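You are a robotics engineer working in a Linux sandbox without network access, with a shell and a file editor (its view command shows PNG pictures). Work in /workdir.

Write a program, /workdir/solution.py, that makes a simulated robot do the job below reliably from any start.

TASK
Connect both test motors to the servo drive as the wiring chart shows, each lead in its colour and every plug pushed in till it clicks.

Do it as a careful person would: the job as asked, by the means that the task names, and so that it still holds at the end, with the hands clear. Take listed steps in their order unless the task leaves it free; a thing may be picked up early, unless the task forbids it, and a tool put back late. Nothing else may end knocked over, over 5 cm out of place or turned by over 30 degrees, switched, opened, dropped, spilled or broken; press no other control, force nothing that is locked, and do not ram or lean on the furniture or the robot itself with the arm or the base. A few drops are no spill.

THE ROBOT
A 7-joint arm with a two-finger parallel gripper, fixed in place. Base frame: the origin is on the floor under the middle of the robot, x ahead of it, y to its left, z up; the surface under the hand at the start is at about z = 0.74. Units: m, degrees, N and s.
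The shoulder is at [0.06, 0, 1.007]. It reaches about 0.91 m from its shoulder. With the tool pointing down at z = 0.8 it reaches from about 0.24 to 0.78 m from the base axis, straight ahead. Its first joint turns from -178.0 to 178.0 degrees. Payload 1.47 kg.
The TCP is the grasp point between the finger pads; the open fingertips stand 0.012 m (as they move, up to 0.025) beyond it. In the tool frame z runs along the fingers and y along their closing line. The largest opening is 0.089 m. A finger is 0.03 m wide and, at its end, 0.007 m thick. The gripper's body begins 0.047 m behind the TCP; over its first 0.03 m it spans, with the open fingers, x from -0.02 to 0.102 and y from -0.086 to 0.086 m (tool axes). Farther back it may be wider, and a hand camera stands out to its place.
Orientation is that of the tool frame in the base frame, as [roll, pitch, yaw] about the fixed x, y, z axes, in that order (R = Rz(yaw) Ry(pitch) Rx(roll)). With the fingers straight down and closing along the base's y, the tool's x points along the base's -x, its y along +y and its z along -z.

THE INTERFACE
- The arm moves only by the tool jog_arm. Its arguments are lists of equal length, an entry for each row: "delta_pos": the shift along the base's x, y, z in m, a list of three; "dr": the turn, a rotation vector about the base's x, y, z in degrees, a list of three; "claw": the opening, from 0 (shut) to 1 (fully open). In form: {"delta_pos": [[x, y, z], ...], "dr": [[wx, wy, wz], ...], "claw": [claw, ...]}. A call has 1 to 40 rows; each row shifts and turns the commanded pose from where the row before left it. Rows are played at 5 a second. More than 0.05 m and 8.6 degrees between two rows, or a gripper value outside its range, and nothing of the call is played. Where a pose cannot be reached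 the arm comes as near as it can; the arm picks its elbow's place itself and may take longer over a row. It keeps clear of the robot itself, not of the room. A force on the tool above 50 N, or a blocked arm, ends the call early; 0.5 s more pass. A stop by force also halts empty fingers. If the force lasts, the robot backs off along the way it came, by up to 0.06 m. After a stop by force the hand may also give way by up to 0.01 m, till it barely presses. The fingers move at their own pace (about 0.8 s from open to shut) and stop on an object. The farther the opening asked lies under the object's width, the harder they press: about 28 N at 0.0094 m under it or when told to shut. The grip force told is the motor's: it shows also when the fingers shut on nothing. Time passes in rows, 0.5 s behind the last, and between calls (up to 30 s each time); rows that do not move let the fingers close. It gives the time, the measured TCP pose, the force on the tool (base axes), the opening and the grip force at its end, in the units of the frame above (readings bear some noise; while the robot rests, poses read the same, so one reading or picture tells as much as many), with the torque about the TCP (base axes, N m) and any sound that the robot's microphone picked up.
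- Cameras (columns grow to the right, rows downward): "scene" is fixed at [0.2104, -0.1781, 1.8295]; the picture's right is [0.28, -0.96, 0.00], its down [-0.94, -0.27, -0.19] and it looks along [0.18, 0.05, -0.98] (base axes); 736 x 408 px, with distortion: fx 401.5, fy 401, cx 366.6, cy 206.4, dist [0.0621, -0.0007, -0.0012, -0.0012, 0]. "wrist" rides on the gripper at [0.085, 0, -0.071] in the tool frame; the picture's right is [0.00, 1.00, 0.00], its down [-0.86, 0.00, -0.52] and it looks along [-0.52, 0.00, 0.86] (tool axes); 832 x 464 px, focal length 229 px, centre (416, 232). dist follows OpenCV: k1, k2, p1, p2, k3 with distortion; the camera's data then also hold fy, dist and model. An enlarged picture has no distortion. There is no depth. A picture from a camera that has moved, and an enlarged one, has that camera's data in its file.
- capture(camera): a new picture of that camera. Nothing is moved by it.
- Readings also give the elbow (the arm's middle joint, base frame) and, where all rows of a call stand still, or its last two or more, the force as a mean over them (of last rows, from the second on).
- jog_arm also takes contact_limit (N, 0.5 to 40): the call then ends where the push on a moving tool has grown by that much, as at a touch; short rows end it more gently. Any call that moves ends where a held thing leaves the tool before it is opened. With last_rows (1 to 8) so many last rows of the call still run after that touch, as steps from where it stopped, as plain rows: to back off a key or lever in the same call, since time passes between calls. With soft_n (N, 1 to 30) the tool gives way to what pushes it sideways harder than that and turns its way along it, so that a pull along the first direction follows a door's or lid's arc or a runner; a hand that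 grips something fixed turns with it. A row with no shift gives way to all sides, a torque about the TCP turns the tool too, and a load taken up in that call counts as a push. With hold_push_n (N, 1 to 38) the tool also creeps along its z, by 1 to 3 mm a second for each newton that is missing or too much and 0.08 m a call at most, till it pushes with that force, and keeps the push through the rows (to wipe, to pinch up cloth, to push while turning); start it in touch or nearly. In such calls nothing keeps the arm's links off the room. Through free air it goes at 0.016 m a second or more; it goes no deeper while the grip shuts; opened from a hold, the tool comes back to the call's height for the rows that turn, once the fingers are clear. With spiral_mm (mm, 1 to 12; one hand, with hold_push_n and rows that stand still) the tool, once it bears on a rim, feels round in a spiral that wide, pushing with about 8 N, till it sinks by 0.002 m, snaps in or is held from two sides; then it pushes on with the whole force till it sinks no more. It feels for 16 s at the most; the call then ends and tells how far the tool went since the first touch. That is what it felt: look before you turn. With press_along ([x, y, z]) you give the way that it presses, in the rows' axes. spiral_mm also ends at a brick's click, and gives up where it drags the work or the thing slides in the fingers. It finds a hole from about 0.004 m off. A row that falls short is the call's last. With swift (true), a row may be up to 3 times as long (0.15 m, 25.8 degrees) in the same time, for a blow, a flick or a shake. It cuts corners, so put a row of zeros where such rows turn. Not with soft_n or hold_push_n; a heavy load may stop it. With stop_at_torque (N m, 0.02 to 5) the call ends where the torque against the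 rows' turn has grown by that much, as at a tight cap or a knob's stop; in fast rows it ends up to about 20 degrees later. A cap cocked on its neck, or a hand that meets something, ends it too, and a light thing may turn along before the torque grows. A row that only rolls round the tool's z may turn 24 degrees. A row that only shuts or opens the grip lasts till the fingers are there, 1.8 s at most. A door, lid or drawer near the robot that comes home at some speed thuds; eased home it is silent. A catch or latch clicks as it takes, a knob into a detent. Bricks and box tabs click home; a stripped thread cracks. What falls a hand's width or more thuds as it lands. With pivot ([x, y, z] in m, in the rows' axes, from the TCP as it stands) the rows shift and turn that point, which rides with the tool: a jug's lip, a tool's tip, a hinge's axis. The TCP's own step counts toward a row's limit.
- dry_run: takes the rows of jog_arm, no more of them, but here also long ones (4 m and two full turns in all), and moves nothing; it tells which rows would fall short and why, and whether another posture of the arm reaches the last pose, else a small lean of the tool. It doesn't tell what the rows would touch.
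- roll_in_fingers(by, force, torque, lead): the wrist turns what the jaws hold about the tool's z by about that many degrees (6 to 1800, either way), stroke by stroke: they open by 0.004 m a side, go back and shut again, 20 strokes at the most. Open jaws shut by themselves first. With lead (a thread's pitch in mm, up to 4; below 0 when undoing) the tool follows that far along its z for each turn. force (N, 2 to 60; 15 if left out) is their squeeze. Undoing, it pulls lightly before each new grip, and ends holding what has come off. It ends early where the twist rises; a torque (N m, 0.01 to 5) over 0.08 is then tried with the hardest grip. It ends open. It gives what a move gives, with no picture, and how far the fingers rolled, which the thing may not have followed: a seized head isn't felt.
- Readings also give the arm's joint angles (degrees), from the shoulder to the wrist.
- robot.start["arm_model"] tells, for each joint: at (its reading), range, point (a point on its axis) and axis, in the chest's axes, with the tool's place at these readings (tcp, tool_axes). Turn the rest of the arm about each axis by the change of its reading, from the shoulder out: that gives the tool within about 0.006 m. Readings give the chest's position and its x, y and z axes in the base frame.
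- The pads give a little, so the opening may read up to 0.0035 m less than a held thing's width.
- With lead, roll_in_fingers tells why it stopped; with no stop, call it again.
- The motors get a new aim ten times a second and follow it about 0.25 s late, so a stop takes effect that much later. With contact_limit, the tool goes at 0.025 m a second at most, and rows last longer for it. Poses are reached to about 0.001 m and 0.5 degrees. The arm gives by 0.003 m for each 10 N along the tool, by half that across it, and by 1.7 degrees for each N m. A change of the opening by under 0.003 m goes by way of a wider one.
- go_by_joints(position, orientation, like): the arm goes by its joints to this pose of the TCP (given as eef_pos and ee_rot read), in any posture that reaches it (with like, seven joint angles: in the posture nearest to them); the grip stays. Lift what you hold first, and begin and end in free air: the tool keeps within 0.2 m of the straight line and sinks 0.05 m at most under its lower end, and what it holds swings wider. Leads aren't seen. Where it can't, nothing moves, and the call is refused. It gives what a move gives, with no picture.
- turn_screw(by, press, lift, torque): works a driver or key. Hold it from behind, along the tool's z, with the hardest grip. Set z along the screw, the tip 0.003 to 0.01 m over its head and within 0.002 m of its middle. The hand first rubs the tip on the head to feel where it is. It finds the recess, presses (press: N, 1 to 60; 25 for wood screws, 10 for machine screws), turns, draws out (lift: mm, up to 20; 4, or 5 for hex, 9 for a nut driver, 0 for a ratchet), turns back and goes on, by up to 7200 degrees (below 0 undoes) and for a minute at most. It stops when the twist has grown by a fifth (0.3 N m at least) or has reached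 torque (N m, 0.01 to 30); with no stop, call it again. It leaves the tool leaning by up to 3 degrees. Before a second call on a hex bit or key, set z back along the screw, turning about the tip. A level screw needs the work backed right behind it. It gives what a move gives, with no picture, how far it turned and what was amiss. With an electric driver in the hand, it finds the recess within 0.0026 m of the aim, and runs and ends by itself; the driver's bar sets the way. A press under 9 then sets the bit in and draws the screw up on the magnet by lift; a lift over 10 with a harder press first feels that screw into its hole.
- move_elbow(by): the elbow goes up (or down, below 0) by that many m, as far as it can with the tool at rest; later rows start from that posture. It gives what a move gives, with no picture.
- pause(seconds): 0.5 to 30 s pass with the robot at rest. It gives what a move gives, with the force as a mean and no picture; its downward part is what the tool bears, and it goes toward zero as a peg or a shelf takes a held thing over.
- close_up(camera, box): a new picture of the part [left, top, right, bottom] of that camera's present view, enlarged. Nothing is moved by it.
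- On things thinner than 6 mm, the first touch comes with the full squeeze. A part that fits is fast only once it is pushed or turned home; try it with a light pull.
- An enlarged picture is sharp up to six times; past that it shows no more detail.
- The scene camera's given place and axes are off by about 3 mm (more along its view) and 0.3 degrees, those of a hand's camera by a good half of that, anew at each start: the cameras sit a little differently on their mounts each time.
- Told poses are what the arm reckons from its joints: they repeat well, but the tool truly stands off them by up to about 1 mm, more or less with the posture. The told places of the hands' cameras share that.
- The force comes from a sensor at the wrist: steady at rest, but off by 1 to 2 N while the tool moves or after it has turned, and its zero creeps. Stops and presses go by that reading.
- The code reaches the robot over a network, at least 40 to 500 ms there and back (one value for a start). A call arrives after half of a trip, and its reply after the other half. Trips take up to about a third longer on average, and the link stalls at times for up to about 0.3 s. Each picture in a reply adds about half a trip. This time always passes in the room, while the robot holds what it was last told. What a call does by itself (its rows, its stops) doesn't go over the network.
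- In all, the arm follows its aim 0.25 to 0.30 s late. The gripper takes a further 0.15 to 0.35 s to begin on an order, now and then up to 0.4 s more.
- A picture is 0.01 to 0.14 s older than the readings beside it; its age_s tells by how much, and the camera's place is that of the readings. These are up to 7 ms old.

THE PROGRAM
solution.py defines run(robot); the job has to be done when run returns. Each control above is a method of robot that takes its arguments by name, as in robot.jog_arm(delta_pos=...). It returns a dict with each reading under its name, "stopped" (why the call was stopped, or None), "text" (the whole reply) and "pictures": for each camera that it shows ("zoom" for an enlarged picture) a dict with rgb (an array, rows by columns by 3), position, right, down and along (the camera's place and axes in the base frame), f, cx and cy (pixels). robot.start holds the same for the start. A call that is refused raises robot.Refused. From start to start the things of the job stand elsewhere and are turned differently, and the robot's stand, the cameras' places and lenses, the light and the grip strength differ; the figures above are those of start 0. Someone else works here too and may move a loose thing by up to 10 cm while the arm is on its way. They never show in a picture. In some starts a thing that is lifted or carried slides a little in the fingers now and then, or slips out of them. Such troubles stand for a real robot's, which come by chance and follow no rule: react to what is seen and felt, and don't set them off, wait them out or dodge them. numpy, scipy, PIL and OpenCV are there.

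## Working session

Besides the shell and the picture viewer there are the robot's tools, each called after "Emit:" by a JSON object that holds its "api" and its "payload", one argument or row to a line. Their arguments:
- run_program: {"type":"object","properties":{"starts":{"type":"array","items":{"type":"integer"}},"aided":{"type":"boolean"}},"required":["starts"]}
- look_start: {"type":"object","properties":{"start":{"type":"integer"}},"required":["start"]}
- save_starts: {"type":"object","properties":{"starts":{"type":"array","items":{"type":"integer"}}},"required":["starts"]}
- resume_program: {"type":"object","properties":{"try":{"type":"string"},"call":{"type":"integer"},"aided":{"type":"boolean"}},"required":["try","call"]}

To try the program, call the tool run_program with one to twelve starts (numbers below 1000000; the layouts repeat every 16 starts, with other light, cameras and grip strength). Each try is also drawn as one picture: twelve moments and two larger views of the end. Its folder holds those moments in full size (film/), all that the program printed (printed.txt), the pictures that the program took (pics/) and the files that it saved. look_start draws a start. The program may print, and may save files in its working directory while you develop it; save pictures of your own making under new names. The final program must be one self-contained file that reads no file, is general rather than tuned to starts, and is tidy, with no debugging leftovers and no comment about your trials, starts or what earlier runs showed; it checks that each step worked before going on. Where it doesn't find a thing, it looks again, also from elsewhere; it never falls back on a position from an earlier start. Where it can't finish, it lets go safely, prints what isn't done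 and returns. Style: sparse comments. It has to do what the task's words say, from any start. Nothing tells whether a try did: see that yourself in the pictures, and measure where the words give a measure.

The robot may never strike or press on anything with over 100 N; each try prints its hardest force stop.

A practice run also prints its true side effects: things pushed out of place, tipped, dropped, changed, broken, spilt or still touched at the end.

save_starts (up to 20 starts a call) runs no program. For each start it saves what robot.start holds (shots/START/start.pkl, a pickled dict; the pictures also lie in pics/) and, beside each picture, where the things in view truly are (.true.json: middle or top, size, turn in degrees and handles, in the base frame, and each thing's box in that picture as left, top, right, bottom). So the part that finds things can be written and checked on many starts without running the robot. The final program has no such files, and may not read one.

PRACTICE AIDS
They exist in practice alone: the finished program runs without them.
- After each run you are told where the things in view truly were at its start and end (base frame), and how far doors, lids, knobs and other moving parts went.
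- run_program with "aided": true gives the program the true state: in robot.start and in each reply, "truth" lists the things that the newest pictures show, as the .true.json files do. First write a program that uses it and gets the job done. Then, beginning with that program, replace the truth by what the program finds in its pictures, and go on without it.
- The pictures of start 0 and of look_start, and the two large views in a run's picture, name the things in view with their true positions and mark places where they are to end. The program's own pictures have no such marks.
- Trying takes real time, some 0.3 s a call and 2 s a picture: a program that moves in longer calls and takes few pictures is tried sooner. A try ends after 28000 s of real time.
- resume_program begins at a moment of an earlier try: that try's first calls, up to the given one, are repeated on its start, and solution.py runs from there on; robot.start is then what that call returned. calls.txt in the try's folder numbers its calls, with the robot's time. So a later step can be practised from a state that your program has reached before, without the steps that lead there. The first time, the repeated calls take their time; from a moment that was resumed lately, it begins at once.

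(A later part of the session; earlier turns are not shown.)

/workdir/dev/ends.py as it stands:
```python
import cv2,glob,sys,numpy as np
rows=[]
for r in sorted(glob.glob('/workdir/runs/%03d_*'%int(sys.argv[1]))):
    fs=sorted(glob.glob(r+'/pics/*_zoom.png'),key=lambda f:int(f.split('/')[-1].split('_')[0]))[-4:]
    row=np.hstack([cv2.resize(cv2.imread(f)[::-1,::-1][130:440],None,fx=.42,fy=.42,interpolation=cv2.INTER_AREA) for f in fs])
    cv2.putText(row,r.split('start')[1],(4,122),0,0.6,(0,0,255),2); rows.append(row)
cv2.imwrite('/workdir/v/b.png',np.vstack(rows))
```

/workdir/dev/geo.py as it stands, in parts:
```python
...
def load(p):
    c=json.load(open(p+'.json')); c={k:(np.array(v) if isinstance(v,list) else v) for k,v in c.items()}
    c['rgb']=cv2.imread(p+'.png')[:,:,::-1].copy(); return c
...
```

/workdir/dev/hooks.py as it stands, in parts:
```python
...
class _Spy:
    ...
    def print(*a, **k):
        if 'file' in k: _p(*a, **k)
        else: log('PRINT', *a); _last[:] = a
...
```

View /workdir/v/b.png

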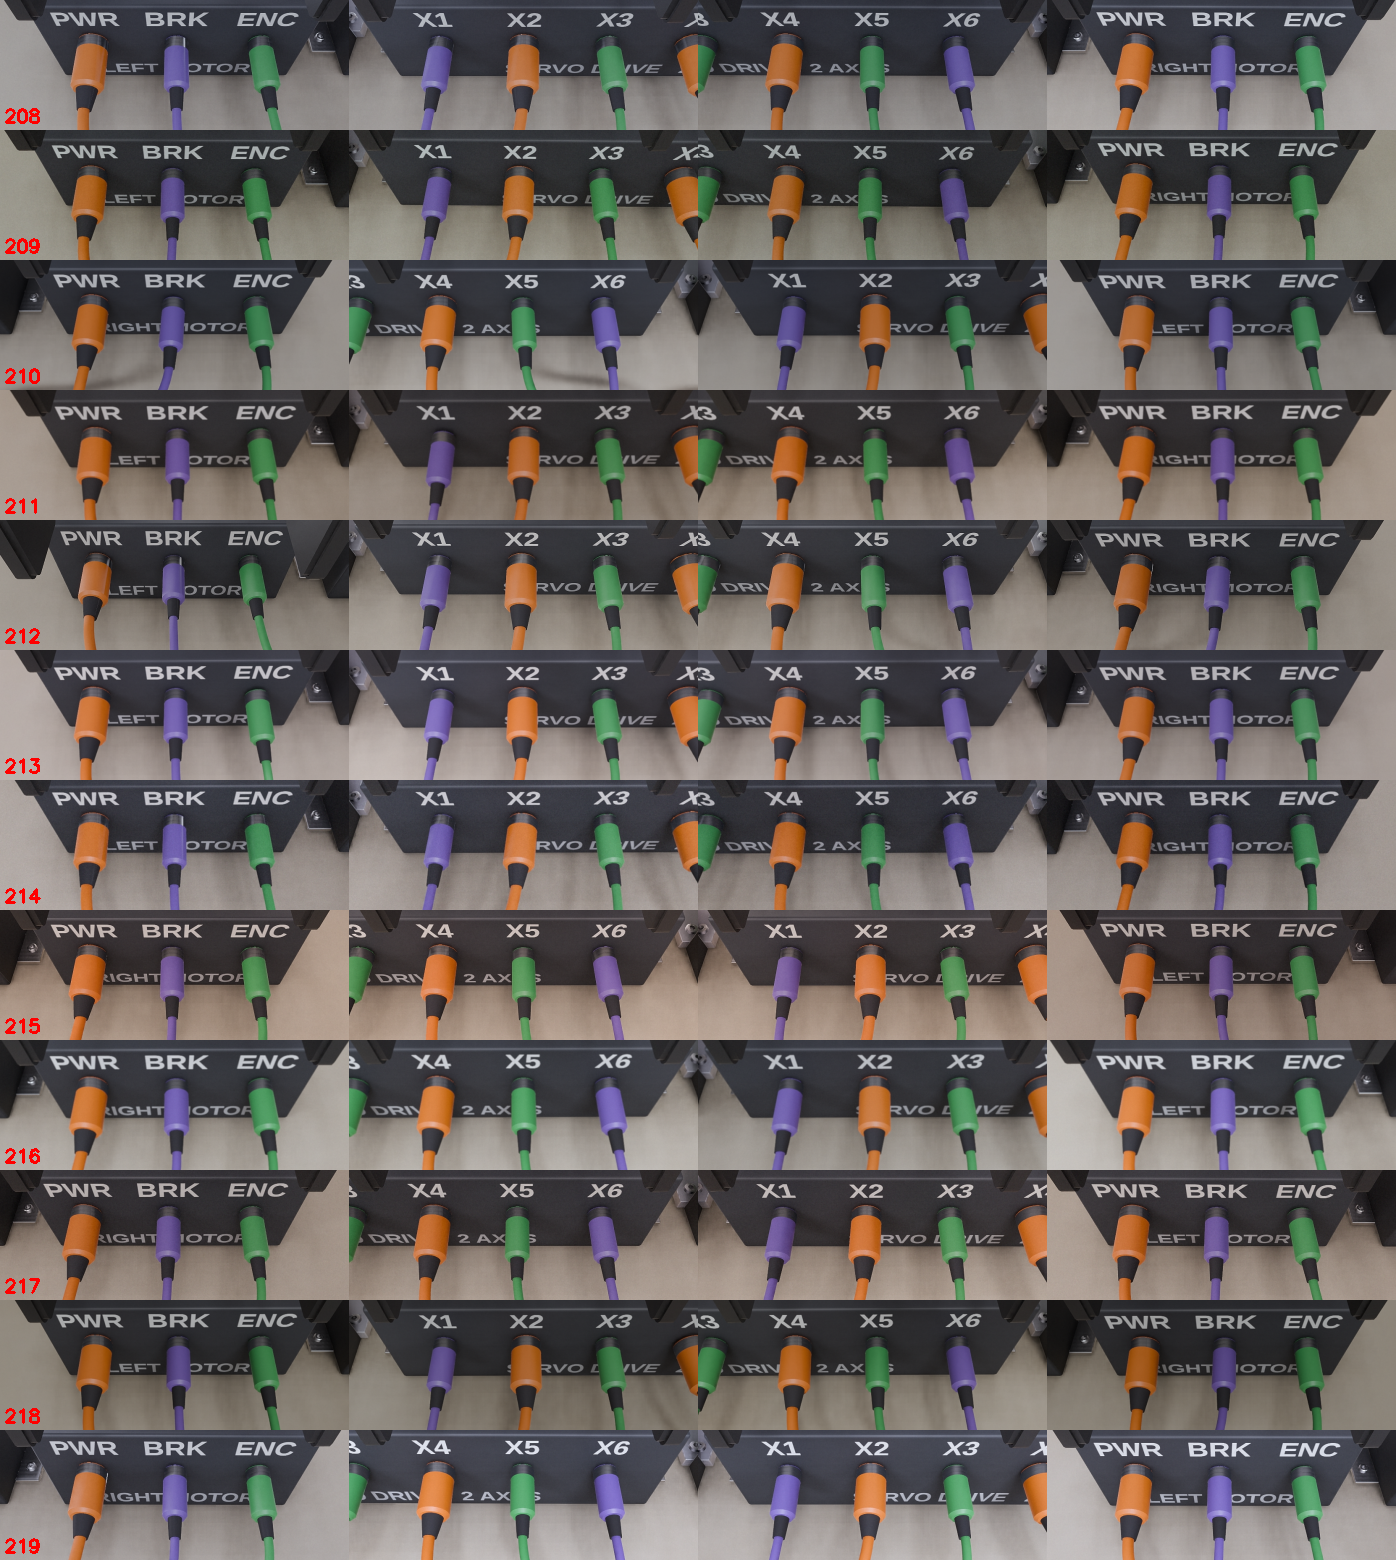

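Emit:
{"api": "run_program", "payload": {
  "starts": [220,221,222,223,225,226,227,228,231,233,234,239]
}}

```text
start 220: the program ran to its end; ended at 583 s after 329 calls; force stops 0; side effects: none; picture: runs/031_start220/film.png
truly, at the start (base frame, m): purple brake lead middle [0.172, 0.319, 0.744]; purple plug middle [0.264, 0.404, 0.747], turned -66.0 degrees; purple plug middle [0.298, 0.324, 0.746], turned -69.0 degrees; orange power lead middle [0.138, 0.486, 0.744]; orange plug middle [0.186, 0.6, 0.748], turned -42.0 degrees; orange plug middle [0.246, 0.546, 0.748], turned -42.0 degrees; green encoder lead middle [0.257, 0.412, 0.743]; green plug middle [0.332, 0.511, 0.746], turned -56.0 degrees; green plug middle [0.376, 0.444, 0.746], turned -55.0 degrees; orange power lead middle [0.367, 0.215, 0.744]; orange plug middle [0.445, 0.311, 0.748], turned -58.0 degrees; orange plug middle [0.488, 0.243, 0.748], turned -58.0 degrees; green encoder lead middle [0.538, -0.024, 0.743]; green plug middle [0.597, 0.085, 0.746], turned -47.0 degrees; green plug middle [0.652, 0.026, 0.746], turned -47.0 degrees; purple brake lead middle [0.506, 0.118, 0.743]
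truly, at the end (base frame, m): purple brake lead middle [0.261, 0.461, 0.767]; purple plug middle [0.283, 0.598, 0.782], turned -45.0 degrees; purple plug middle [0.396, 0.485, 0.782], turned -45.0 degrees; orange power lead middle [0.271, 0.473, 0.767]; orange plug middle [0.248, 0.633, 0.782], turned -44.0 degrees; orange plug middle [0.431, 0.45, 0.782], turned -46.0 degrees; green encoder lead middle [0.317, 0.415, 0.762]; green plug middle [0.319, 0.562, 0.782], turned -45.0 degrees; green plug middle [0.467, 0.414, 0.782], turned -46.0 degrees; orange power lead middle [0.501, 0.23, 0.766]; orange plug middle [0.502, 0.379, 0.782], turned -44.0 degrees; orange plug middle [0.651, 0.23, 0.782], turned -45.0 degrees; green encoder lead middle [0.561, 0.182, 0.771]; green plug middle [0.538, 0.343, 0.782], turned -44.0 degrees; green plug middle [0.722, 0.16, 0.782], turned -45.0 degrees; purple brake lead middle [0.551, 0.173, 0.762]
All twelve plugs have clicked in as the chart shows.

start 221: the program ran to its end; ended at 618 s after 308 calls; force stops 0; side effects: none; picture: runs/031_start221/film.png
truly, at the start (base frame, m): purple brake lead middle [0.298, 0.213, 0.743]; purple plug middle [0.416, 0.247, 0.746], turned -93.0 degrees; purple plug middle [0.415, 0.171, 0.746], turned -91.0 degrees; orange power lead middle [0.359, 0.315, 0.745]; orange plug middle [0.444, 0.405, 0.748], turned -62.0 degrees; orange plug middle [0.481, 0.333, 0.748], turned -63.0 degrees; green encoder lead middle [0.397, 0.057, 0.743]; green plug middle [0.498, 0.115, 0.746], turned -70.0 degrees; green plug middle [0.525, 0.04, 0.746], turned -70.0 degrees; orange power lead middle [0.364, -0.035, 0.745]; orange plug middle [0.485, -0.003, 0.748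], turned -94.0 degrees; orange plug middle [0.477, -0.083, 0.748], turned -94.0 degrees; green encoder lead middle [0.404, -0.358, 0.743]; green plug middle [0.499, -0.277, 0.746], turned -69.0 degrees; green plug middle [0.528, -0.352, 0.746], turned -69.0 degrees; purple brake lead middle [0.266, -0.06, 0.741]
truly, at the end (base frame, m): purple brake lead middle [0.462, 0.243, 0.763]; purple plug middle [0.573, 0.322, 0.782], turned -90.0 degrees; purple plug middle [0.573, 0.162, 0.782], turned -90.0 degrees; orange power lead middle [0.477, 0.243, 0.765]; orange plug middle [0.573, 0.372, 0.782], turned -89.0 degrees; orange plug middle [0.573, 0.113, 0.782], turned -91.0 degrees; green encoder lead middle [0.468, 0.175, 0.766]; green plug middle [0.573, 0.272, 0.782], turned -90.0 degrees; green plug middle [0.573, 0.062, 0.782], turned -90.0 degrees; orange power lead middle [0.468, -0.093, 0.763]; orange plug middle [0.573, 0.012, 0.782], turned -90.0 degrees; orange plug middle [0.573, -0.198, 0.782], turned -90.0 degrees; green encoder lead middle [0.476, -0.168, 0.767]; green plug middle [0.573, -0.038, 0.782], turned -89.0 degrees; green plug middle [0.573, -0.298, 0.782], turned -90.0 degrees; purple brake lead middle [0.461, -0.167, 0.766]
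All twelve plugs have clicked in as the chart shows.

start 222: the program ran to its end; ended at 503 s after 299 calls; force stops 0; side effects: none; picture: runs/031_start222/film.png
truly, at the start (base frame, m): purple brake lead middle [0.17, 0.465, 0.743]; purple plug middle [0.228, 0.575, 0.746], turned -47.0 degrees; purple plug middle [0.283, 0.517, 0.746], turned -47.0 degrees; orange power lead middle [0.03, 0.57, 0.744]; orange plug middle [0.126, 0.648, 0.748], turned -70.0 degrees; orange plug middle [0.154, 0.573, 0.748], turned -69.0 degrees; green encoder lead middle [0.294, 0.328, 0.743]; green plug middle [0.323, 0.449, 0.746], turned -33.0 degrees; green plug middle [0.391, 0.406, 0.746], turned -33.0 degrees; orange power lead middle [0.338, 0.217, 0.744]; orange plug middle [0.394, 0.327, 0.748], turned -46.0 degrees; orange plug middle [0.45, 0.27, 0.748], turned -46.0 degrees; green encoder lead middle [0.629, 0.04, 0.743]; green plug middle [0.642, 0.163, 0.746], turned -25.0 degrees; green plug middle [0.715, 0.129, 0.746], turned -25.0 degrees; purple brake lead middle [0.465, 0.162, 0.743]
truly, at the end (base frame, m): purple brake lead middle [0.219, 0.505, 0.763]; purple plug middle [0.248, 0.633, 0.782], turned -45.0 degrees; purple plug middle [0.361, 0.52, 0.782], turned -45.0 degrees; orange power lead middle [0.239, 0.506, 0.763]; orange plug middle [0.213, 0.668, 0.782], turned -43.0 degrees; orange plug middle [0.395, 0.485, 0.782], turned -47.0 degrees; green encoder lead middle [0.275, 0.466, 0.767]; green plug middle [0.283, 0.598, 0.782], turned -45.0 degrees; green plug middle [0.431, 0.45, 0.782], turned -45.0 degrees; orange power lead middle [0.466, 0.265, 0.765]; orange plug middle [0.467, 0.414, 0.782],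 turned -45.0 degrees; orange plug middle [0.615, 0.266, 0.782], turned -45.0 degrees; green encoder lead middle [0.526, 0.217, 0.769]; green plug middle [0.502, 0.378, 0.781], turned -45.0 degrees; green plug middle [0.686, 0.195, 0.781], turned -46.0 degrees; purple brake lead middle [0.515, 0.209, 0.761]
All twelve plugs have clicked in as the chart shows.

start 223: the program ran to its end; ended at 676 s after 340 calls; force stops 0; side effects: none; picture: runs/031_start223/film.png
truly, at the start (base frame, m): purple brake lead middle [0.346, 0.194, 0.744]; purple plug middle [0.471, 0.201, 0.747], turned -106.0 degrees; purple plug middle [0.447, 0.12, 0.746], turned -108.0 degrees; orange power lead middle [0.398, 0.247, 0.746]; orange plug middle [0.493, 0.325, 0.748], turned -69.0 degrees; orange plug middle [0.521, 0.25, 0.748], turned -69.0 degrees; green encoder lead middle [0.409, -0.02, 0.743]; green plug middle [0.512, 0.049, 0.746], turned -75.0 degrees; green plug middle [0.533, -0.029, 0.746], turned -75.0 degrees; orange power lead middle [0.342, -0.104, 0.746]; orange plug middle [0.461, -0.07, 0.749], turned -92.0 degrees; orange plug middle [0.456, -0.151, 0.748], turned -93.0 degrees; green encoder lead middle [0.391, -0.431, 0.743]; green plug middle [0.504, -0.38, 0.746], turned -85.0 degrees; green plug middle [0.512, -0.46, 0.746], turned -85.0 degrees; purple brake lead middle [0.362, -0.28, 0.743]
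truly, at the end (base frame, m): purple brake lead middle [0.462, 0.143, 0.762]; purple plug middle [0.573, 0.222, 0.782], turned -90.0 degrees; purple plug middle [0.573, 0.063, 0.782], turned -90.0 degrees; orange power lead middle [0.476, 0.143, 0.77]; orange plug middle [0.573, 0.272, 0.782], turned -89.0 degrees; orange plug middle [0.573, 0.013, 0.782], turned -90.0 degrees; green encoder lead middle [0.467, 0.067, 0.764]; green plug middle [0.573, 0.172, 0.782], turned -90.0 degrees; green plug middle [0.573, -0.037, 0.782], turned -90.0 degrees; orange power lead middle [0.467, -0.192, 0.766]; orange plug middle [0.573, -0.088, 0.782], turned -90.0 degrees; orange plug middle [0.573, -0.297, 0.782], turned -90.0 degrees; green encoder lead middle [0.475, -0.268, 0.771]; green plug middle [0.573, -0.138, 0.782], turned -90.0 degrees; green plug middle [0.573, -0.397, 0.782], turned -90.0 degrees; purple brake lead middle [0.462, -0.267, 0.762]
All twelve plugs have clicked in as the chart shows.

start 225: the program ran to its end; ended at 592 s after 333 calls; force stops 0; side effects: none; picture: runs/031_start225/film.png
truly, at the start (base frame, m): purple brake lead middle [0.093, 0.535, 0.743]; purple plug middle [0.193, 0.609, 0.746], turned -73.0 degrees; purple plug middle [0.217, 0.532, 0.746], turned -73.0 degrees; orange power lead middle [0.005, 0.651, 0.744]; orange plug middle [0.108, 0.719, 0.748], turned -76.0 degrees; orange plug middle [0.128, 0.641, 0.748], turned -76.0 degrees; green encoder lead middle [0.239, 0.356, 0.744]; green plug middle [0.3, 0.467, 0.746], turned -48.0 degrees; green plug middle [0.354, 0.4, 0.747], turned -49.0 degrees; orange power lead middle [0.296, 0.321, 0.745]; orange plug middle [0.402, 0.387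, 0.748], turned -77.0 degrees; orange plug middle [0.418, 0.309, 0.748], turned -77.0 degrees; green encoder lead middle [0.445, 0.076, 0.743]; green plug middle [0.521, 0.175, 0.746], turned -55.0 degrees; green plug middle [0.564, 0.108, 0.746], turned -57.0 degrees; purple brake lead middle [0.484, 0.176, 0.744]
truly, at the end (base frame, m): purple brake lead middle [0.189, 0.534, 0.762]; purple plug middle [0.212, 0.669, 0.782], turned -45.0 degrees; purple plug middle [0.325, 0.556, 0.782], turned -45.0 degrees; orange power lead middle [0.199, 0.543, 0.769]; orange plug middle [0.177, 0.703, 0.782], turned -43.0 degrees; orange plug middle [0.36, 0.521, 0.782], turned -47.0 degrees; green encoder lead middle [0.246, 0.484, 0.769]; green plug middle [0.248, 0.633, 0.782], turned -45.0 degrees; green plug middle [0.396, 0.485, 0.782], turned -45.0 degrees; orange power lead middle [0.431, 0.3, 0.765]; orange plug middle [0.432, 0.449, 0.782], turned -44.0 degrees; orange plug middle [0.58, 0.301, 0.782], turned -46.0 degrees; green encoder lead middle [0.49, 0.253, 0.769]; green plug middle [0.467, 0.414, 0.782], turned -44.0 degrees; green plug middle [0.651, 0.23, 0.782], turned -45.0 degrees; purple brake lead middle [0.48, 0.244, 0.763]
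All twelve plugs have clicked in as the chart shows.

start 226: the program ran to its end; ended at 582 s after 347 calls; force stops 0; side effects: none; picture: runs/031_start226/film.png
truly, at the start (base frame, m): purple brake lead middle [0.306, -0.044, 0.743]; purple plug middle [0.405, 0.031, 0.746], turned -72.0 degrees; purple plug middle [0.431, -0.045, 0.746], turned -72.0 degrees; orange power lead middle [0.284, 0.186, 0.744]; orange plug middle [0.399, 0.231, 0.748], turned -88.0 degrees; orange plug middle [0.402, 0.151, 0.748], turned -88.0 degrees; green encoder lead middle [0.409, -0.002, 0.747]; green plug middle [0.529, -0.007, 0.746], turned -109.0 degrees; green plug middle [0.503, -0.083, 0.746], turned -109.0 degrees; orange power lead middle [0.364, -0.235, 0.744]; orange plug middle [0.459, -0.156, 0.748], turned -69.0 degrees; orange plug middle [0.488, -0.231, 0.748], turned -69.0 degrees; green encoder lead middle [0.416, -0.413, 0.744]; green plug middle [0.54, -0.423, 0.746], turned -113.0 degrees; green plug middle [0.508, -0.497, 0.746], turned -115.0 degrees; purple brake lead middle [0.327, -0.364, 0.743]
truly, at the end (base frame, m): purple brake lead middle [0.462, 0.092, 0.762]; purple plug middle [0.573, 0.172, 0.782], turned -89.0 degrees; purple plug middle [0.573, 0.012, 0.782], turned -90.0 degrees; orange power lead middle [0.476, 0.093, 0.77]; orange plug middle [0.573, 0.222, 0.782], turned -90.0 degrees; orange plug middle [0.573, -0.037, 0.782], turned -91.0 degrees; green encoder lead middle [0.468, 0.02, 0.763]; green plug middle [0.573, 0.122, 0.782], turned -90.0 degrees; green plug middle [0.573, -0.088, 0.782], turned -90.0 degrees; orange power lead middle [0.467, -0.243, 0.765]; orange plug middle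 [0.573, -0.138, 0.782], turned -90.0 degrees; orange plug middle [0.573, -0.348, 0.782], turned -90.0 degrees; green encoder lead middle [0.485, -0.324, 0.774]; green plug middle [0.573, -0.189, 0.782], turned -88.0 degrees; green plug middle [0.573, -0.447, 0.782], turned -91.0 degrees; purple brake lead middle [0.492, -0.291, 0.769]
Looking again: the fingertips do not stand out in the picture.
All twelve plugs have clicked in as the chart shows.

start 227: the program ran to its end; ended at 617 s after 319 calls; force stops 0; side effects: none; picture: runs/031_start227/film.png
truly, at the start (base frame, m): purple brake lead middle [0.376, 0.158, 0.743]; purple plug middle [0.49, 0.209, 0.746], turned -85.0 degrees; purple plug middle [0.497, 0.13, 0.746], turned -85.0 degrees; orange power lead middle [0.395, 0.369, 0.744]; orange plug middle [0.516, 0.393, 0.748], turned -98.0 degrees; orange plug middle [0.505, 0.314, 0.748], turned -98.0 degrees; green encoder lead middle [0.404, 0.065, 0.743]; green plug middle [0.526, 0.095, 0.746], turned -94.0 degrees; green plug middle [0.517, 0.019, 0.746], turned -95.0 degrees; orange power lead middle [0.383, -0.016, 0.746]; orange plug middle [0.502, -0.042, 0.748], turned -120.0 degrees; orange plug middle [0.471, -0.102, 0.748], turned -117.0 degrees; green encoder lead middle [0.4, -0.373, 0.743]; green plug middle [0.504, -0.306, 0.746], turned -76.0 degrees; green plug middle [0.524, -0.383, 0.746], turned -76.0 degrees; purple brake lead middle [0.361, -0.178, 0.743]
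truly, at the end (base frame, m): purple brake lead middle [0.463, 0.205, 0.761]; purple plug middle [0.573, 0.272, 0.782], turned -90.0 degrees; purple plug middle [0.571, 0.112, 0.781], turned -90.0 degrees; orange power lead middle [0.477, 0.189, 0.763]; orange plug middle [0.573, 0.321, 0.782], turned -88.0 degrees; orange plug middle [0.573, 0.063, 0.782], turned -92.0 degrees; green encoder lead middle [0.474, 0.134, 0.767]; green plug middle [0.573, 0.222, 0.782], turned -90.0 degrees; green plug middle [0.573, 0.012, 0.782], turned -90.0 degrees; orange power lead middle [0.468, -0.143, 0.762]; orange plug middle [0.573, -0.038, 0.782], turned -89.0 degrees; orange plug middle [0.573, -0.248, 0.782], turned -91.0 degrees; green encoder lead middle [0.476, -0.22, 0.766]; green plug middle [0.573, -0.088, 0.782], turned -89.0 degrees; green plug middle [0.573, -0.347, 0.782], turned -91.0 degrees; purple brake lead middle [0.468, -0.225, 0.768]
The plug for left ENC: the fingers met something on their way down.
All twelve plugs have clicked in as the chart shows.

start 228: the program ran to its end; ended at 614 s after 345 calls; force stops 0; side effects: none; picture: runs/031_start228/film.png
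truly, at the start (base frame, m): purple brake lead middle [0.125, 0.609, 0.749]; purple plug middle [0.232, 0.668, 0.746], turned -81.0 degrees; purple plug middle [0.245, 0.589, 0.746], turned -81.0 degrees; orange power lead middle [0.113, 0.429, 0.744]; orange plug middle [0.115, 0.552, 0.748], turned -20.0 degrees; orange plug middle [0.19, 0.525, 0.748], turned -20.0 degrees; green encoder lead middle [0.238, 0.47, 0.743]; green plug middle [0.333, 0.558, 0.746], turned -74.0 degrees; green plug middle [0.354, 0.481, 0.746], turned -74.0 degrees; orange power lead middle [0.376, 0.334, 0.744]; orange plug middle [0.421, 0.449, 0.748], turned -40.0 degrees; orange plug middle [0.482, 0.397, 0.748], turned -40.0 degrees; green encoder lead middle [0.487, 0.169, 0.745]; green plug middle [0.597, 0.227, 0.746], turned -80.0 degrees; green plug middle [0.609, 0.148, 0.746], turned -80.0 degrees; purple brake lead middle [0.444, 0.198, 0.744]
truly, at the end (base frame, m): purple brake lead middle [0.226, 0.569, 0.763]; purple plug middle [0.248, 0.704, 0.782], turned -45.0 degrees; purple plug middle [0.361, 0.591, 0.782], turned -45.0 degrees; orange power lead middle [0.235, 0.578, 0.772]; orange plug middle [0.213, 0.739, 0.781], turned -43.0 degrees; orange plug middle [0.396, 0.556, 0.782], turned -46.0 degrees; green encoder lead middle [0.289, 0.515, 0.761]; green plug middle [0.283, 0.669, 0.782], turned -45.0 degrees; green plug middle [0.431, 0.52, 0.782], turned -45.0 degrees; orange power lead middle [0.462, 0.342, 0.765]; orange plug middle [0.467, 0.485, 0.782], turned -44.0 degrees; orange plug middle [0.615, 0.336, 0.782], turned -45.0 degrees; green encoder lead middle [0.529, 0.29, 0.77]; green plug middle [0.503, 0.449, 0.782], turned -43.0 degrees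; green plug middle [0.686, 0.266, 0.782], turned -46.0 degrees; purple brake lead middle [0.516, 0.318, 0.771]
All twelve plugs have clicked in as the chart shows.

start 231: the program ran to its end; ended at 638 s after 311 calls; force stops 0; side effects: none; picture: runs/031_start231/film.png
truly, at the start (base frame, m): purple brake lead middle [0.411, -0.003, 0.744]; purple plug middle [0.52, 0.043, 0.746], turned -88.0 degrees; purple plug middle [0.537, -0.031, 0.746], turned -88.0 degrees; orange power lead middle [0.397, 0.215, 0.744]; orange plug middle [0.516, 0.245, 0.748], turned -95.0 degrees; orange plug middle [0.51, 0.166, 0.748], turned -95.0 degrees; green encoder lead middle [0.42, -0.024, 0.743]; green plug middle [0.544, -0.001, 0.746], turned -99.0 degrees; green plug middle [0.528, -0.079, 0.746], turned -96.0 degrees; orange power lead middle [0.407, -0.124, 0.744]; orange plug middle [0.53, -0.132, 0.748], turned -113.0 degrees; orange plug middle [0.499, -0.206, 0.748], turned -113.0 degrees; green encoder lead middle [0.424, -0.534, 0.743]; green plug middle [0.516, -0.45, 0.746], turned -66.0 degrees; green plug middle [0.548, -0.523, 0.746], turned -66.0 degrees; purple brake lead middle [0.309, -0.239, 0.743]
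truly, at the end (base frame, m): purple brake lead middle [0.466, 0.072, 0.764]; purple plug middle [0.573, 0.172, 0.782], turned -90.0 degrees; purple plug middle [0.573, 0.012, 0.782], turned -90.0 degrees; orange power lead middle [0.475, 0.093, 0.771]; orange plug middle [0.573, 0.222, 0.782], turned -89.0 degrees; orange plug middle [0.573, -0.037, 0.782], turned -91.0 degrees; green encoder lead middle [0.47, 0.033, 0.764]; green plug middle [0.573, 0.122, 0.782], turned -90.0 degrees; green plug middle [0.573, -0.088, 0.782], turned -90.0 degrees; orange power lead middle [0.467, -0.243, 0.765]; orange plug middle [0.573, -0.138, 0.782], turned -90.0 degrees; orange plug middle [0.573, -0.348, 0.782], turned -90.0 degrees; green encoder lead middle [0.475, -0.318, 0.77]; green plug middle [0.573, -0.188, 0.781], turned -89.0 degrees; purple brake lead middle [0.462, -0.32, 0.762]; purple plug middle [0.573, -0.238, 0.782], turned -89.0 degrees
All twelve plugs have clicked in as the chart shows.

start 233: the program ran to its end; ended at 640 s after 339 calls; force stops 0; side effects: none; picture: runs/031_start233/film.png
truly, at the start (base frame, m): purple brake lead middle [0.14, 0.37, 0.743]; purple plug middle [0.186, 0.485, 0.746], turned -41.0 degrees; purple plug middle [0.247, 0.433, 0.746], turned -41.0 degrees; orange power lead middle [0.023, 0.548, 0.744]; orange plug middle [0.11, 0.636, 0.748], turned -64.0 degrees; orange plug middle [0.146, 0.564, 0.748], turned -64.0 degrees; green encoder lead middle [0.319, 0.336, 0.743]; green plug middle [0.334, 0.459, 0.746], turned -26.0 degrees; green plug middle [0.406, 0.424, 0.746], turned -26.0 degrees; orange power lead middle [0.37, 0.241, 0.744]; orange plug middle [0.415, 0.358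, 0.748], turned -36.0 degrees; orange plug middle [0.472, 0.307, 0.748], turned -41.0 degrees; green encoder lead middle [0.604, 0.042, 0.745]; green plug middle [0.628, 0.158, 0.747], turned -33.0 degrees; green plug middle [0.7, 0.127, 0.746], turned -30.0 degrees; purple brake lead middle [0.531, 0.099, 0.745]
truly, at the end (base frame, m): purple brake lead middle [0.214, 0.515, 0.771]; purple plug middle [0.248, 0.633, 0.782], turned -45.0 degrees; purple plug middle [0.361, 0.52, 0.782], turned -45.0 degrees; orange power lead middle [0.235, 0.507, 0.768]; orange plug middle [0.213, 0.668, 0.782], turned -44.0 degrees; orange plug middle [0.395, 0.485, 0.782], turned -47.0 degrees; green encoder lead middle [0.283, 0.449, 0.764]; green plug middle [0.284, 0.597, 0.782], turned -43.0 degrees; green plug middle [0.431, 0.45, 0.782], turned -45.0 degrees; orange power lead middle [0.466, 0.265, 0.765]; orange plug middle [0.467, 0.414, 0.782], turned -45.0 degrees; orange plug middle [0.615, 0.266, 0.782], turned -45.0 degrees; green encoder lead middle [0.525, 0.218, 0.769]; green plug middle [0.502, 0.379, 0.782], turned -45.0 degrees; green plug middle [0.686, 0.195, 0.782], turned -46.0 degrees; purple brake lead middle [0.516, 0.207, 0.762]
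All twelve plugs have clicked in as the chart shows.

start 234: the program ran to its end; ended at 671 s after 355 calls; force stops 0; side effects: none; picture: runs/031_start234/film.png
truly, at the start (base frame, m): purple brake lead middle [0.293, 0.158, 0.743]; purple plug middle [0.411, 0.199, 0.746], turned -90.0 degrees; purple plug middle [0.411, 0.119, 0.746], turned -90.0 degrees; orange power lead middle [0.35, 0.374, 0.744]; orange plug middle [0.463, 0.423, 0.748], turned -85.0 degrees; orange plug middle [0.469, 0.344, 0.748], turned -85.0 degrees; green encoder lead middle [0.39, 0.164, 0.746]; green plug middle [0.511, 0.174, 0.746], turned -104.0 degrees; green plug middle [0.491, 0.096, 0.746], turned -104.0 degrees; orange power lead middle [0.411, -0.046, 0.745]; orange plug middle [0.524, 0.005, 0.748], turned -85.0 degrees; orange plug middle [0.531, -0.075, 0.748], turned -85.0 degrees; green encoder lead middle [0.367, -0.389, 0.743]; green plug middle [0.445, -0.292, 0.746], turned -57.0 degrees; green plug middle [0.488, -0.36, 0.746], turned -57.0 degrees; purple brake lead middle [0.317, -0.118, 0.743]
truly, at the end (base frame, m): purple brake lead middle [0.462, 0.243, 0.762]; purple plug middle [0.573, 0.322, 0.782], turned -90.0 degrees; purple plug middle [0.573, 0.162, 0.782], turned -90.0 degrees; orange power lead middle [0.475, 0.242, 0.77]; orange plug middle [0.573, 0.371, 0.782], turned -88.0 degrees; orange plug middle [0.573, 0.113, 0.782], turned -91.0 degrees; green encoder lead middle [0.469, 0.169, 0.762]; green plug middle [0.573, 0.272, 0.782], turned -90.0 degrees; green plug middle [0.573, 0.062, 0.782], turned -90.0 degrees; orange power lead middle [0.468, -0.104, 0.765]; orange plug middle [0.573, 0.011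, 0.782], turned -87.0 degrees; orange plug middle [0.573, -0.198, 0.781], turned -89.0 degrees; green encoder lead middle [0.475, -0.168, 0.77]; green plug middle [0.573, -0.038, 0.782], turned -90.0 degrees; green plug middle [0.573, -0.298, 0.782], turned -90.0 degrees; purple brake lead middle [0.466, -0.154, 0.766]
Looking again: the chart's orange terminals were not made out.
All twelve plugs have clicked in as the chart shows.

start 239: the program ran to its end; ended at 644 s after 372 calls; force stops 0; side effects: none; picture: runs/031_start239/film.png
truly, at the start (base frame, m): purple brake lead middle [0.346, 0.193, 0.744]; purple plug middle [0.471, 0.2, 0.747], turned -106.0 degrees; purple plug middle [0.447, 0.12, 0.746], turned -108.0 degrees; orange power lead middle [0.398, 0.247, 0.746]; orange plug middle [0.493, 0.325, 0.748], turned -69.0 degrees; orange plug middle [0.522, 0.25, 0.748], turned -69.0 degrees; green encoder lead middle [0.409, -0.02, 0.743]; green plug middle [0.512, 0.048, 0.746], turned -75.0 degrees; green plug middle [0.533, -0.029, 0.746], turned -75.0 degrees; orange power lead middle [0.342, -0.105, 0.746]; orange plug middle [0.461, -0.07, 0.749], turned -92.0 degrees; orange plug middle [0.456, -0.151, 0.748], turned -93.0 degrees; green encoder lead middle [0.391, -0.431, 0.743]; green plug middle [0.504, -0.381, 0.746], turned -85.0 degrees; green plug middle [0.512, -0.46, 0.746], turned -85.0 degrees; purple brake lead middle [0.362, -0.28, 0.743]
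truly, at the end (base frame, m): purple brake lead middle [0.461, 0.145, 0.761]; purple plug middle [0.573, 0.222, 0.782], turned -90.0 degrees; purple plug middle [0.573, 0.063, 0.782], turned -92.0 degrees; orange power lead middle [0.475, 0.142, 0.769]; orange plug middle [0.573, 0.272, 0.782], turned -89.0 degrees; orange plug middle [0.573, 0.013, 0.781], turned -92.0 degrees; green encoder lead middle [0.468, 0.067, 0.762]; green plug middle [0.573, 0.172, 0.782], turned -90.0 degrees; green plug middle [0.573, -0.038, 0.782], turned -90.0 degrees; orange power lead middle [0.467, -0.192, 0.766]; orange plug middle [0.573, -0.088, 0.782], turned -90.0 degrees; orange plug middle [0.573, -0.298, 0.782], turned -90.0 degrees; green encoder lead middle [0.475, -0.268, 0.77]; green plug middle [0.573, -0.138, 0.782], turned -90.0 degrees; green plug middle [0.573, -0.398, 0.782], turned -90.0 degrees; purple brake lead middle [0.462, -0.267, 0.761]
All twelve plugs have clicked in as the chart shows.
```

```bash
cd /workdir && python3 dev/ends.py 31; cat dev/seq2.py; ls runs/031_start227 runs/031_start227/film; ls runs/031_start227/pics | tail -12; for d in runs/0{17,19,22,23,24,25,27,28}_start*; do n=${d##*start}; if [ $((n%16)) = 3 ]; then echo $d; fi; done
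```

```text
# survey pictures of a final-build run: seq2.py rundir first last
import cv2,glob,sys,json,numpy as np
r='/workdir/runs/'+sys.argv[1]; lo,hi=map(int,sys.argv[2:4]); y0=float(sys.argv[4])
num=lambda f:int(f.split('/')[-1].split('_')[0])
ims=[];last=-99
for f in sorted(glob.glob(r+'/pics/*_zoom.json'),key=num):
    d=json.load(open(f)); d=d.get('camera',d)
    if not lo<=num(f)<=hi or d['position'][2]<1.12: continue
    K=np.array([[d['f'],0,d['cx']],[0,d['f'],d['cy']],[0,0,1]])@np.array([d['right'],d['down'],d['along']])
    p=0.001; H=K@np.array([[0,-p,0],[-p,0,0],np.array([0.61,y0+0.22,0.745])-d['position']]).T
    im=cv2.warpPerspective(cv2.imread(f[:-4]+'png'),H,(440,330),flags=cv2.INTER_LINEAR|cv2.WARP_INVERSE_MAP)
    if num(f)-last<=1: ims[-1]=(ims[-1][0],np.maximum(ims[-1][1],im))
    elif num(f)-last>8: ims.append((num(f),im))
    else: last=num(f)-3; continue
    last=num(f)
out=[]
for n,im in ims: cv2.putText(im,str(n),(4,322),0,0.6,(0,0,255),2); out.append(im)
while len(out)%4: out.append(0*out[0])
cv2.imwrite('/workdir/v/a.png',np.vstack([np.hstack(out[i:i+4]) for i in range(0,len(out),4)]))
runs/031_start227:
calls.txt
film
film.png
pics
printed.txt
solution.py

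runs/031_start227/film:
00_0s.png
01_26s.png
02_69s.png
03_96s.png
04_128s.png
05_162s.png
06_215s.png
07_273s.png
08_340s.png
09_421s.png
10_524s.png
11_617s.png
336_zoom.json
336_zoom.png
344_zoom.json
344_zoom.png
352_zoom.json
352_zoom.png
354_zoom.json
354_zoom.png
356_zoom.json
356_zoom.png
361_zoom.json
361_zoom.png
runs/017_start51
runs/019_start67
runs/023_start115
runs/024_start115
runs/025_start147
```

View /workdir/v/b.png

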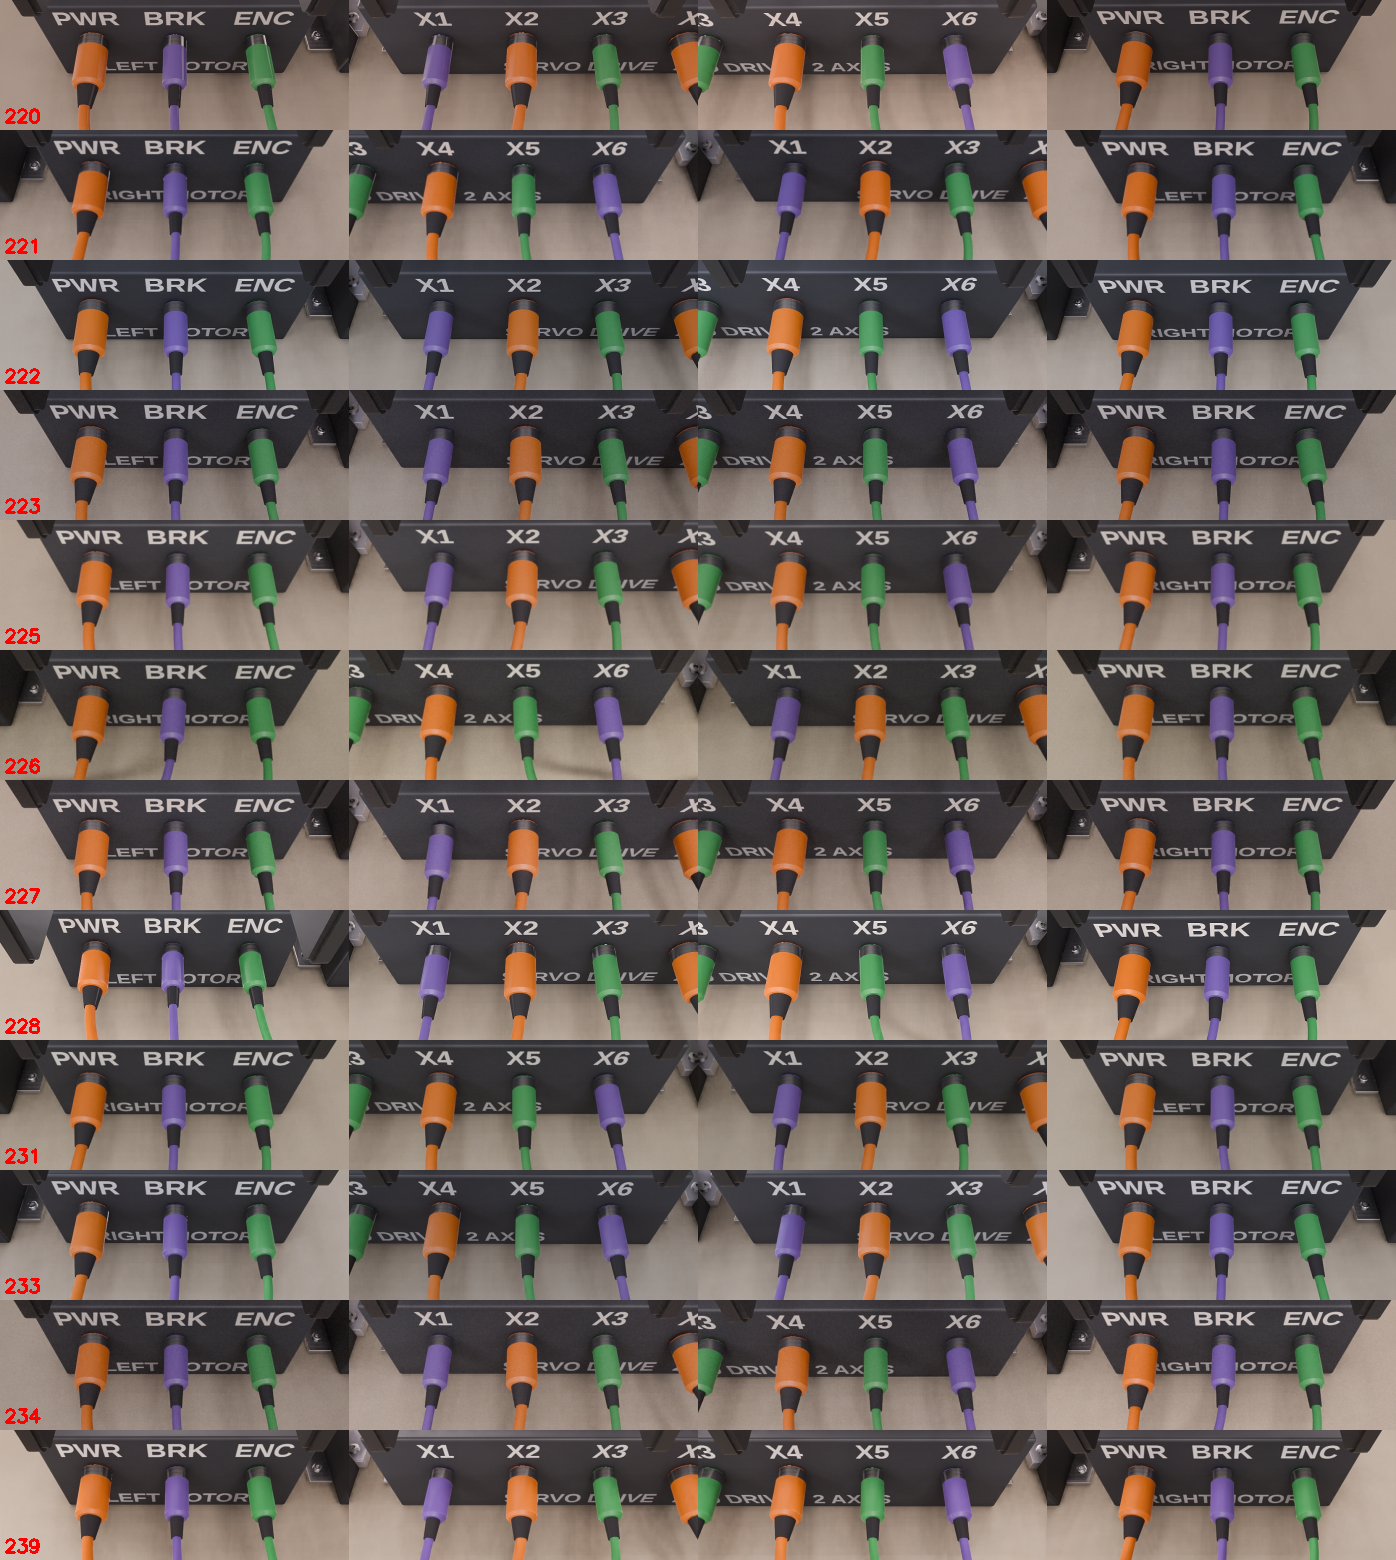

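View /workdir/runs/031_start227/film.png

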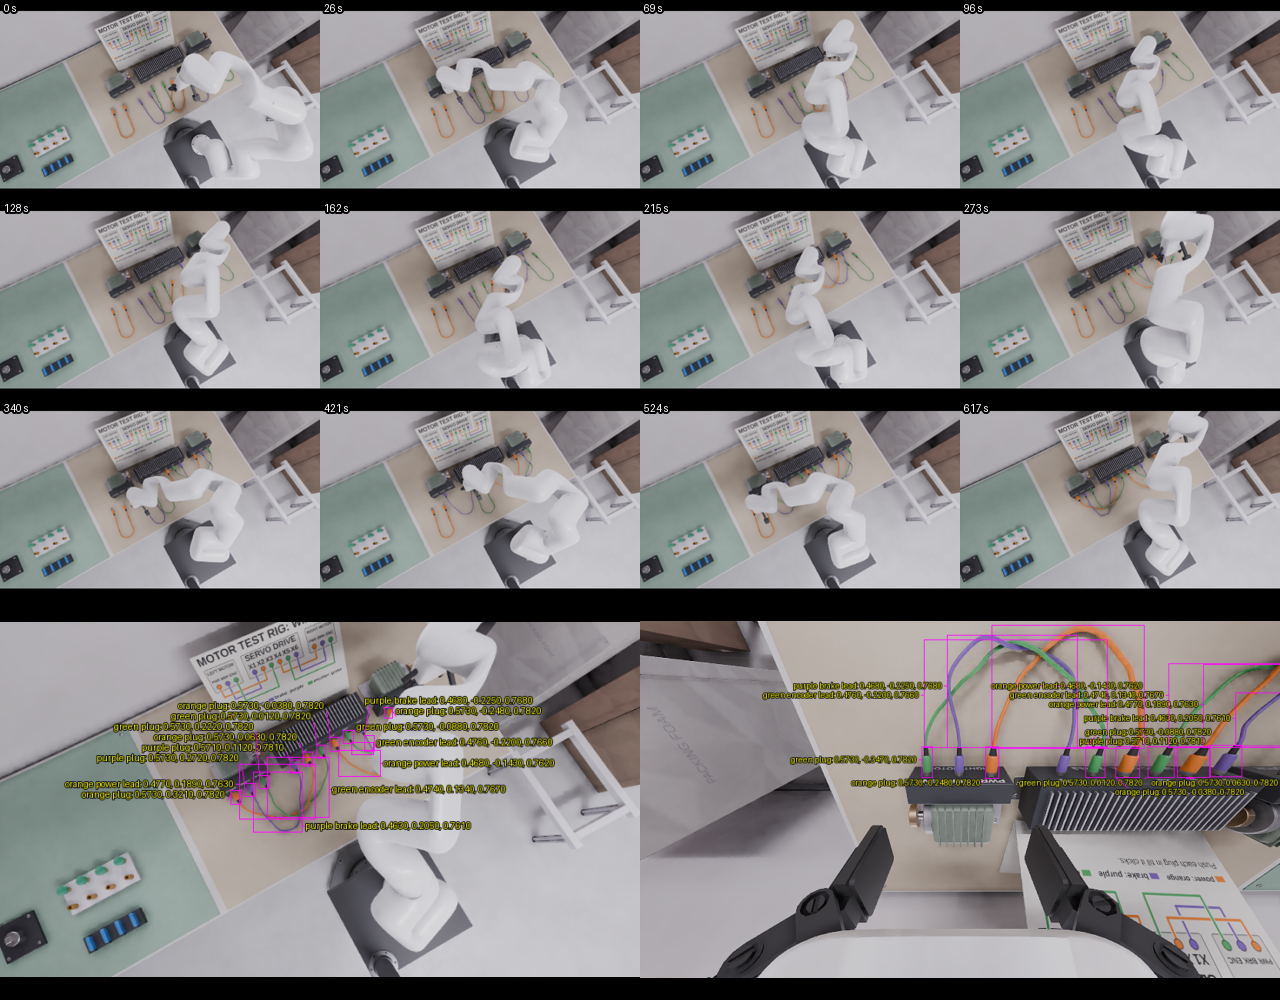

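```bash
cd /workdir && python3 - <<'E'
import glob,json,numpy as np
for r in ('031_start227','030_start211'):
    num=lambda f:int(f.split('/')[-1].split('_')[0])
    out=[]
    for f in sorted(glob.glob(f'runs/{r}/pics/*_zoom.json'),key=num):
        d=json.load(open(f)); d=d.get('camera',d)
        if num(f)>175: out.append('%d z%.1f %s'%(num(f),d['f']/229,np.round(d['position'],2).tolist()))
    print(r,' | '.join(out))
E
grep -c pop runs/025_start147/log.txt runs/024_start115/log.txt; grep "WORK\|inspect\|TROUBLE" runs/025_start147/log.txt; python3 dev/seq2.py 031_start227 175 350 0.17
```

```text
031_start227 177 z3.0 [0.46, -0.29, 0.91] | 186 z3.4 [0.46, -0.35, 0.87] | 194 z1.7 [0.4, -0.18, 1.19] | 195 z1.7 [0.4, -0.18, 1.19] | 200 z1.7 [0.4, 0.16, 1.19] | 201 z1.7 [0.4, 0.16, 1.19] | 203 z3.0 [0.48, 0.21, 0.96] | 206 z3.0 [0.4, 0.2, 0.91] | 215 z3.4 [0.46, 0.27, 0.87] | 223 z1.7 [0.4, 0.16, 1.19] | 224 z1.7 [0.4, 0.16, 1.19] | 226 z3.0 [0.49, 0.13, 0.96] | 229 z3.0 [0.42, 0.17, 0.91] | 238 z3.4 [0.46, 0.11, 0.87] | 246 z1.7 [0.4, 0.16, 1.19] | 247 z1.7 [0.4, 0.16, 1.19] | 249 z3.0 [0.52, 0.1, 0.96] | 252 z3.0 [0.43, 0.1, 0.91] | 262 z1.7 [0.4, 0.16, 1.19] | 263 z1.7 [0.4, 0.16, 1.18] | 265 z3.0 [0.52, 0.1, 0.96] | 268 z3.0 [0.43, 0.09, 0.91] | 277 z3.4 [0.46, 0.22, 0.87] | 285 z1.7 [0.4, 0.16, 1.19] | 286 z1.7 [0.4, 0.16, 1.19] | 288 z3.0 [0.51, 0.02, 0.96] | 291 z3.0 [0.45, 0.07, 0.91] | 300 z3.4 [0.46, 0.01, 0.87] | 307 z1.7 [0.4, 0.16, 1.19] | 308 z1.7 [0.4, 0.16, 1.19] | 310 z3.0 [0.5, 0.31, 0.96] | 313 z3.0 [0.42, 0.33, 0.91] | 322 z3.4 [0.46, 0.06, 0.87] | 330 z1.7 [0.4, 0.16, 1.19] | 331 z1.7 [0.4, 0.16, 1.19] | 333 z3.0 [0.5, 0.31, 0.96] | 336 z3.0 [0.45, 0.24, 0.91] | 344 z3.4 [0.46, 0.32, 0.87] | 352 z3.2 [0.47, 0.27, 0.94] | 354 z3.2 [0.47, 0.06, 0.94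] | 356 z3.2 [0.47, -0.09, 0.94] | 361 z3.2 [0.47, -0.3, 0.94]
030_start211 184 z3.4 [0.46, -0.35, 0.87] | 192 z1.7 [0.39, -0.18, 1.19] | 193 z1.7 [0.39, -0.18, 1.19] | 198 z1.7 [0.39, 0.16, 1.19] | 199 z1.7 [0.39, 0.16, 1.19] | 201 z3.0 [0.48, 0.21, 0.96] | 204 z3.0 [0.4, 0.2, 0.91] | 213 z3.4 [0.46, 0.27, 0.87] | 221 z1.7 [0.39, 0.16, 1.19] | 222 z1.7 [0.39, 0.16, 1.19] | 224 z3.0 [0.49, 0.13, 0.96] | 227 z3.0 [0.42, 0.16, 0.91] | 236 z3.4 [0.46, 0.11, 0.87] | 244 z1.7 [0.4, 0.16, 1.19] | 245 z1.7 [0.4, 0.16, 1.19] | 247 z3.0 [0.52, 0.09, 0.96] | 250 z3.0 [0.44, 0.1, 0.91] | 260 z1.7 [0.4, 0.16, 1.19] | 261 z1.7 [0.4, 0.16, 1.19] | 263 z3.0 [0.52, 0.09, 0.96] | 266 z3.0 [0.44, 0.1, 0.91] | 275 z3.4 [0.46, 0.22, 0.87] | 283 z1.7 [0.39, 0.16, 1.19] | 284 z1.7 [0.39, 0.16, 1.19] | 286 z3.0 [0.51, 0.02, 0.96] | 289 z3.0 [0.45, 0.07, 0.91] | 298 z3.4 [0.46, 0.01, 0.87] | 305 z1.7 [0.4, 0.16, 1.19] | 306 z1.7 [0.4, 0.16, 1.19] | 308 z3.0 [0.5, 0.31, 0.96] | 311 z3.0 [0.41, 0.32, 0.91] | 320 z3.4 [0.46, 0.06, 0.87] | 328 z1.7 [0.4, 0.16, 1.19] | 329 z1.7 [0.4, 0.16, 1.19] | 331 z3.0 [0.5, 0.3, 0.96] | 334 z3.0 [0.45, 0.24, 0.91] | 342 z3.4 [0.46, 0.32, 0.87] | 350 z3.2 [0.47, 0.27, 0.94] | 352 z3.2 [0.47, 0.06, 0.94] | 354 z3.2 [0.47, -0.09, 0.94] | 359 z3.2 [0.47, -0.3, 0.94]
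runs/025_start147/log.txt:0
runs/024_start115/log.txt:0
WORK purple X6 [-0.105, -0.156, 0.7465] -12.0
WORK purple right BRK [-0.126, -0.2355, 0.7465] -24.0
WORK orange right PWR [-0.1185, -0.0855, 0.7485] -24.0
WORK orange X4 [-0.075, -0.03, 0.7485] 42.0
WORK green X5 [-0.0855, -0.2925, 0.7465] 12.0
WORK green right ENC [-0.0735, -0.348, 0.7465] -54.0
WORK green left ENC [-0.0645, 0.111, 0.7465] -6.0
WORK green X3 [-0.069, 0.0345, 0.7465] -36.0
WORK purple left BRK [-0.102, 0.2235, 0.7465] 6.0
WORK purple left BRK [-0.1365, 0.2595, 0.7465] 12.0
WORK purple X1 [-0.093, 0.1395, 0.7465] -24.0
WORK orange X2 [-0.0855, 0.3285, 0.7485] -6.0
WORK orange left PWR [-0.087, 0.33, 0.7485] 54.0
   inspect left PWR -0.0006 0.8104 True
   inspect left BRK -0.0008 0.8321 True
   inspect left ENC -0.0008 0.859 True
   inspect X1 -0.001 0.8359 True
   inspect X2 -0.0004 0.8043 True
   inspect X3 -0.0009 0.8678 True
   inspect X4 -0.0003 0.845 True
   inspect X5 -0.0003 0.8681 True
   inspect X6 -0.0003 0.8259 True
   inspect right PWR -0.0016 0.7942 True
   inspect right BRK -0.0013 0.8042 True
   inspect right ENC -0.0013 0.8182 True
```

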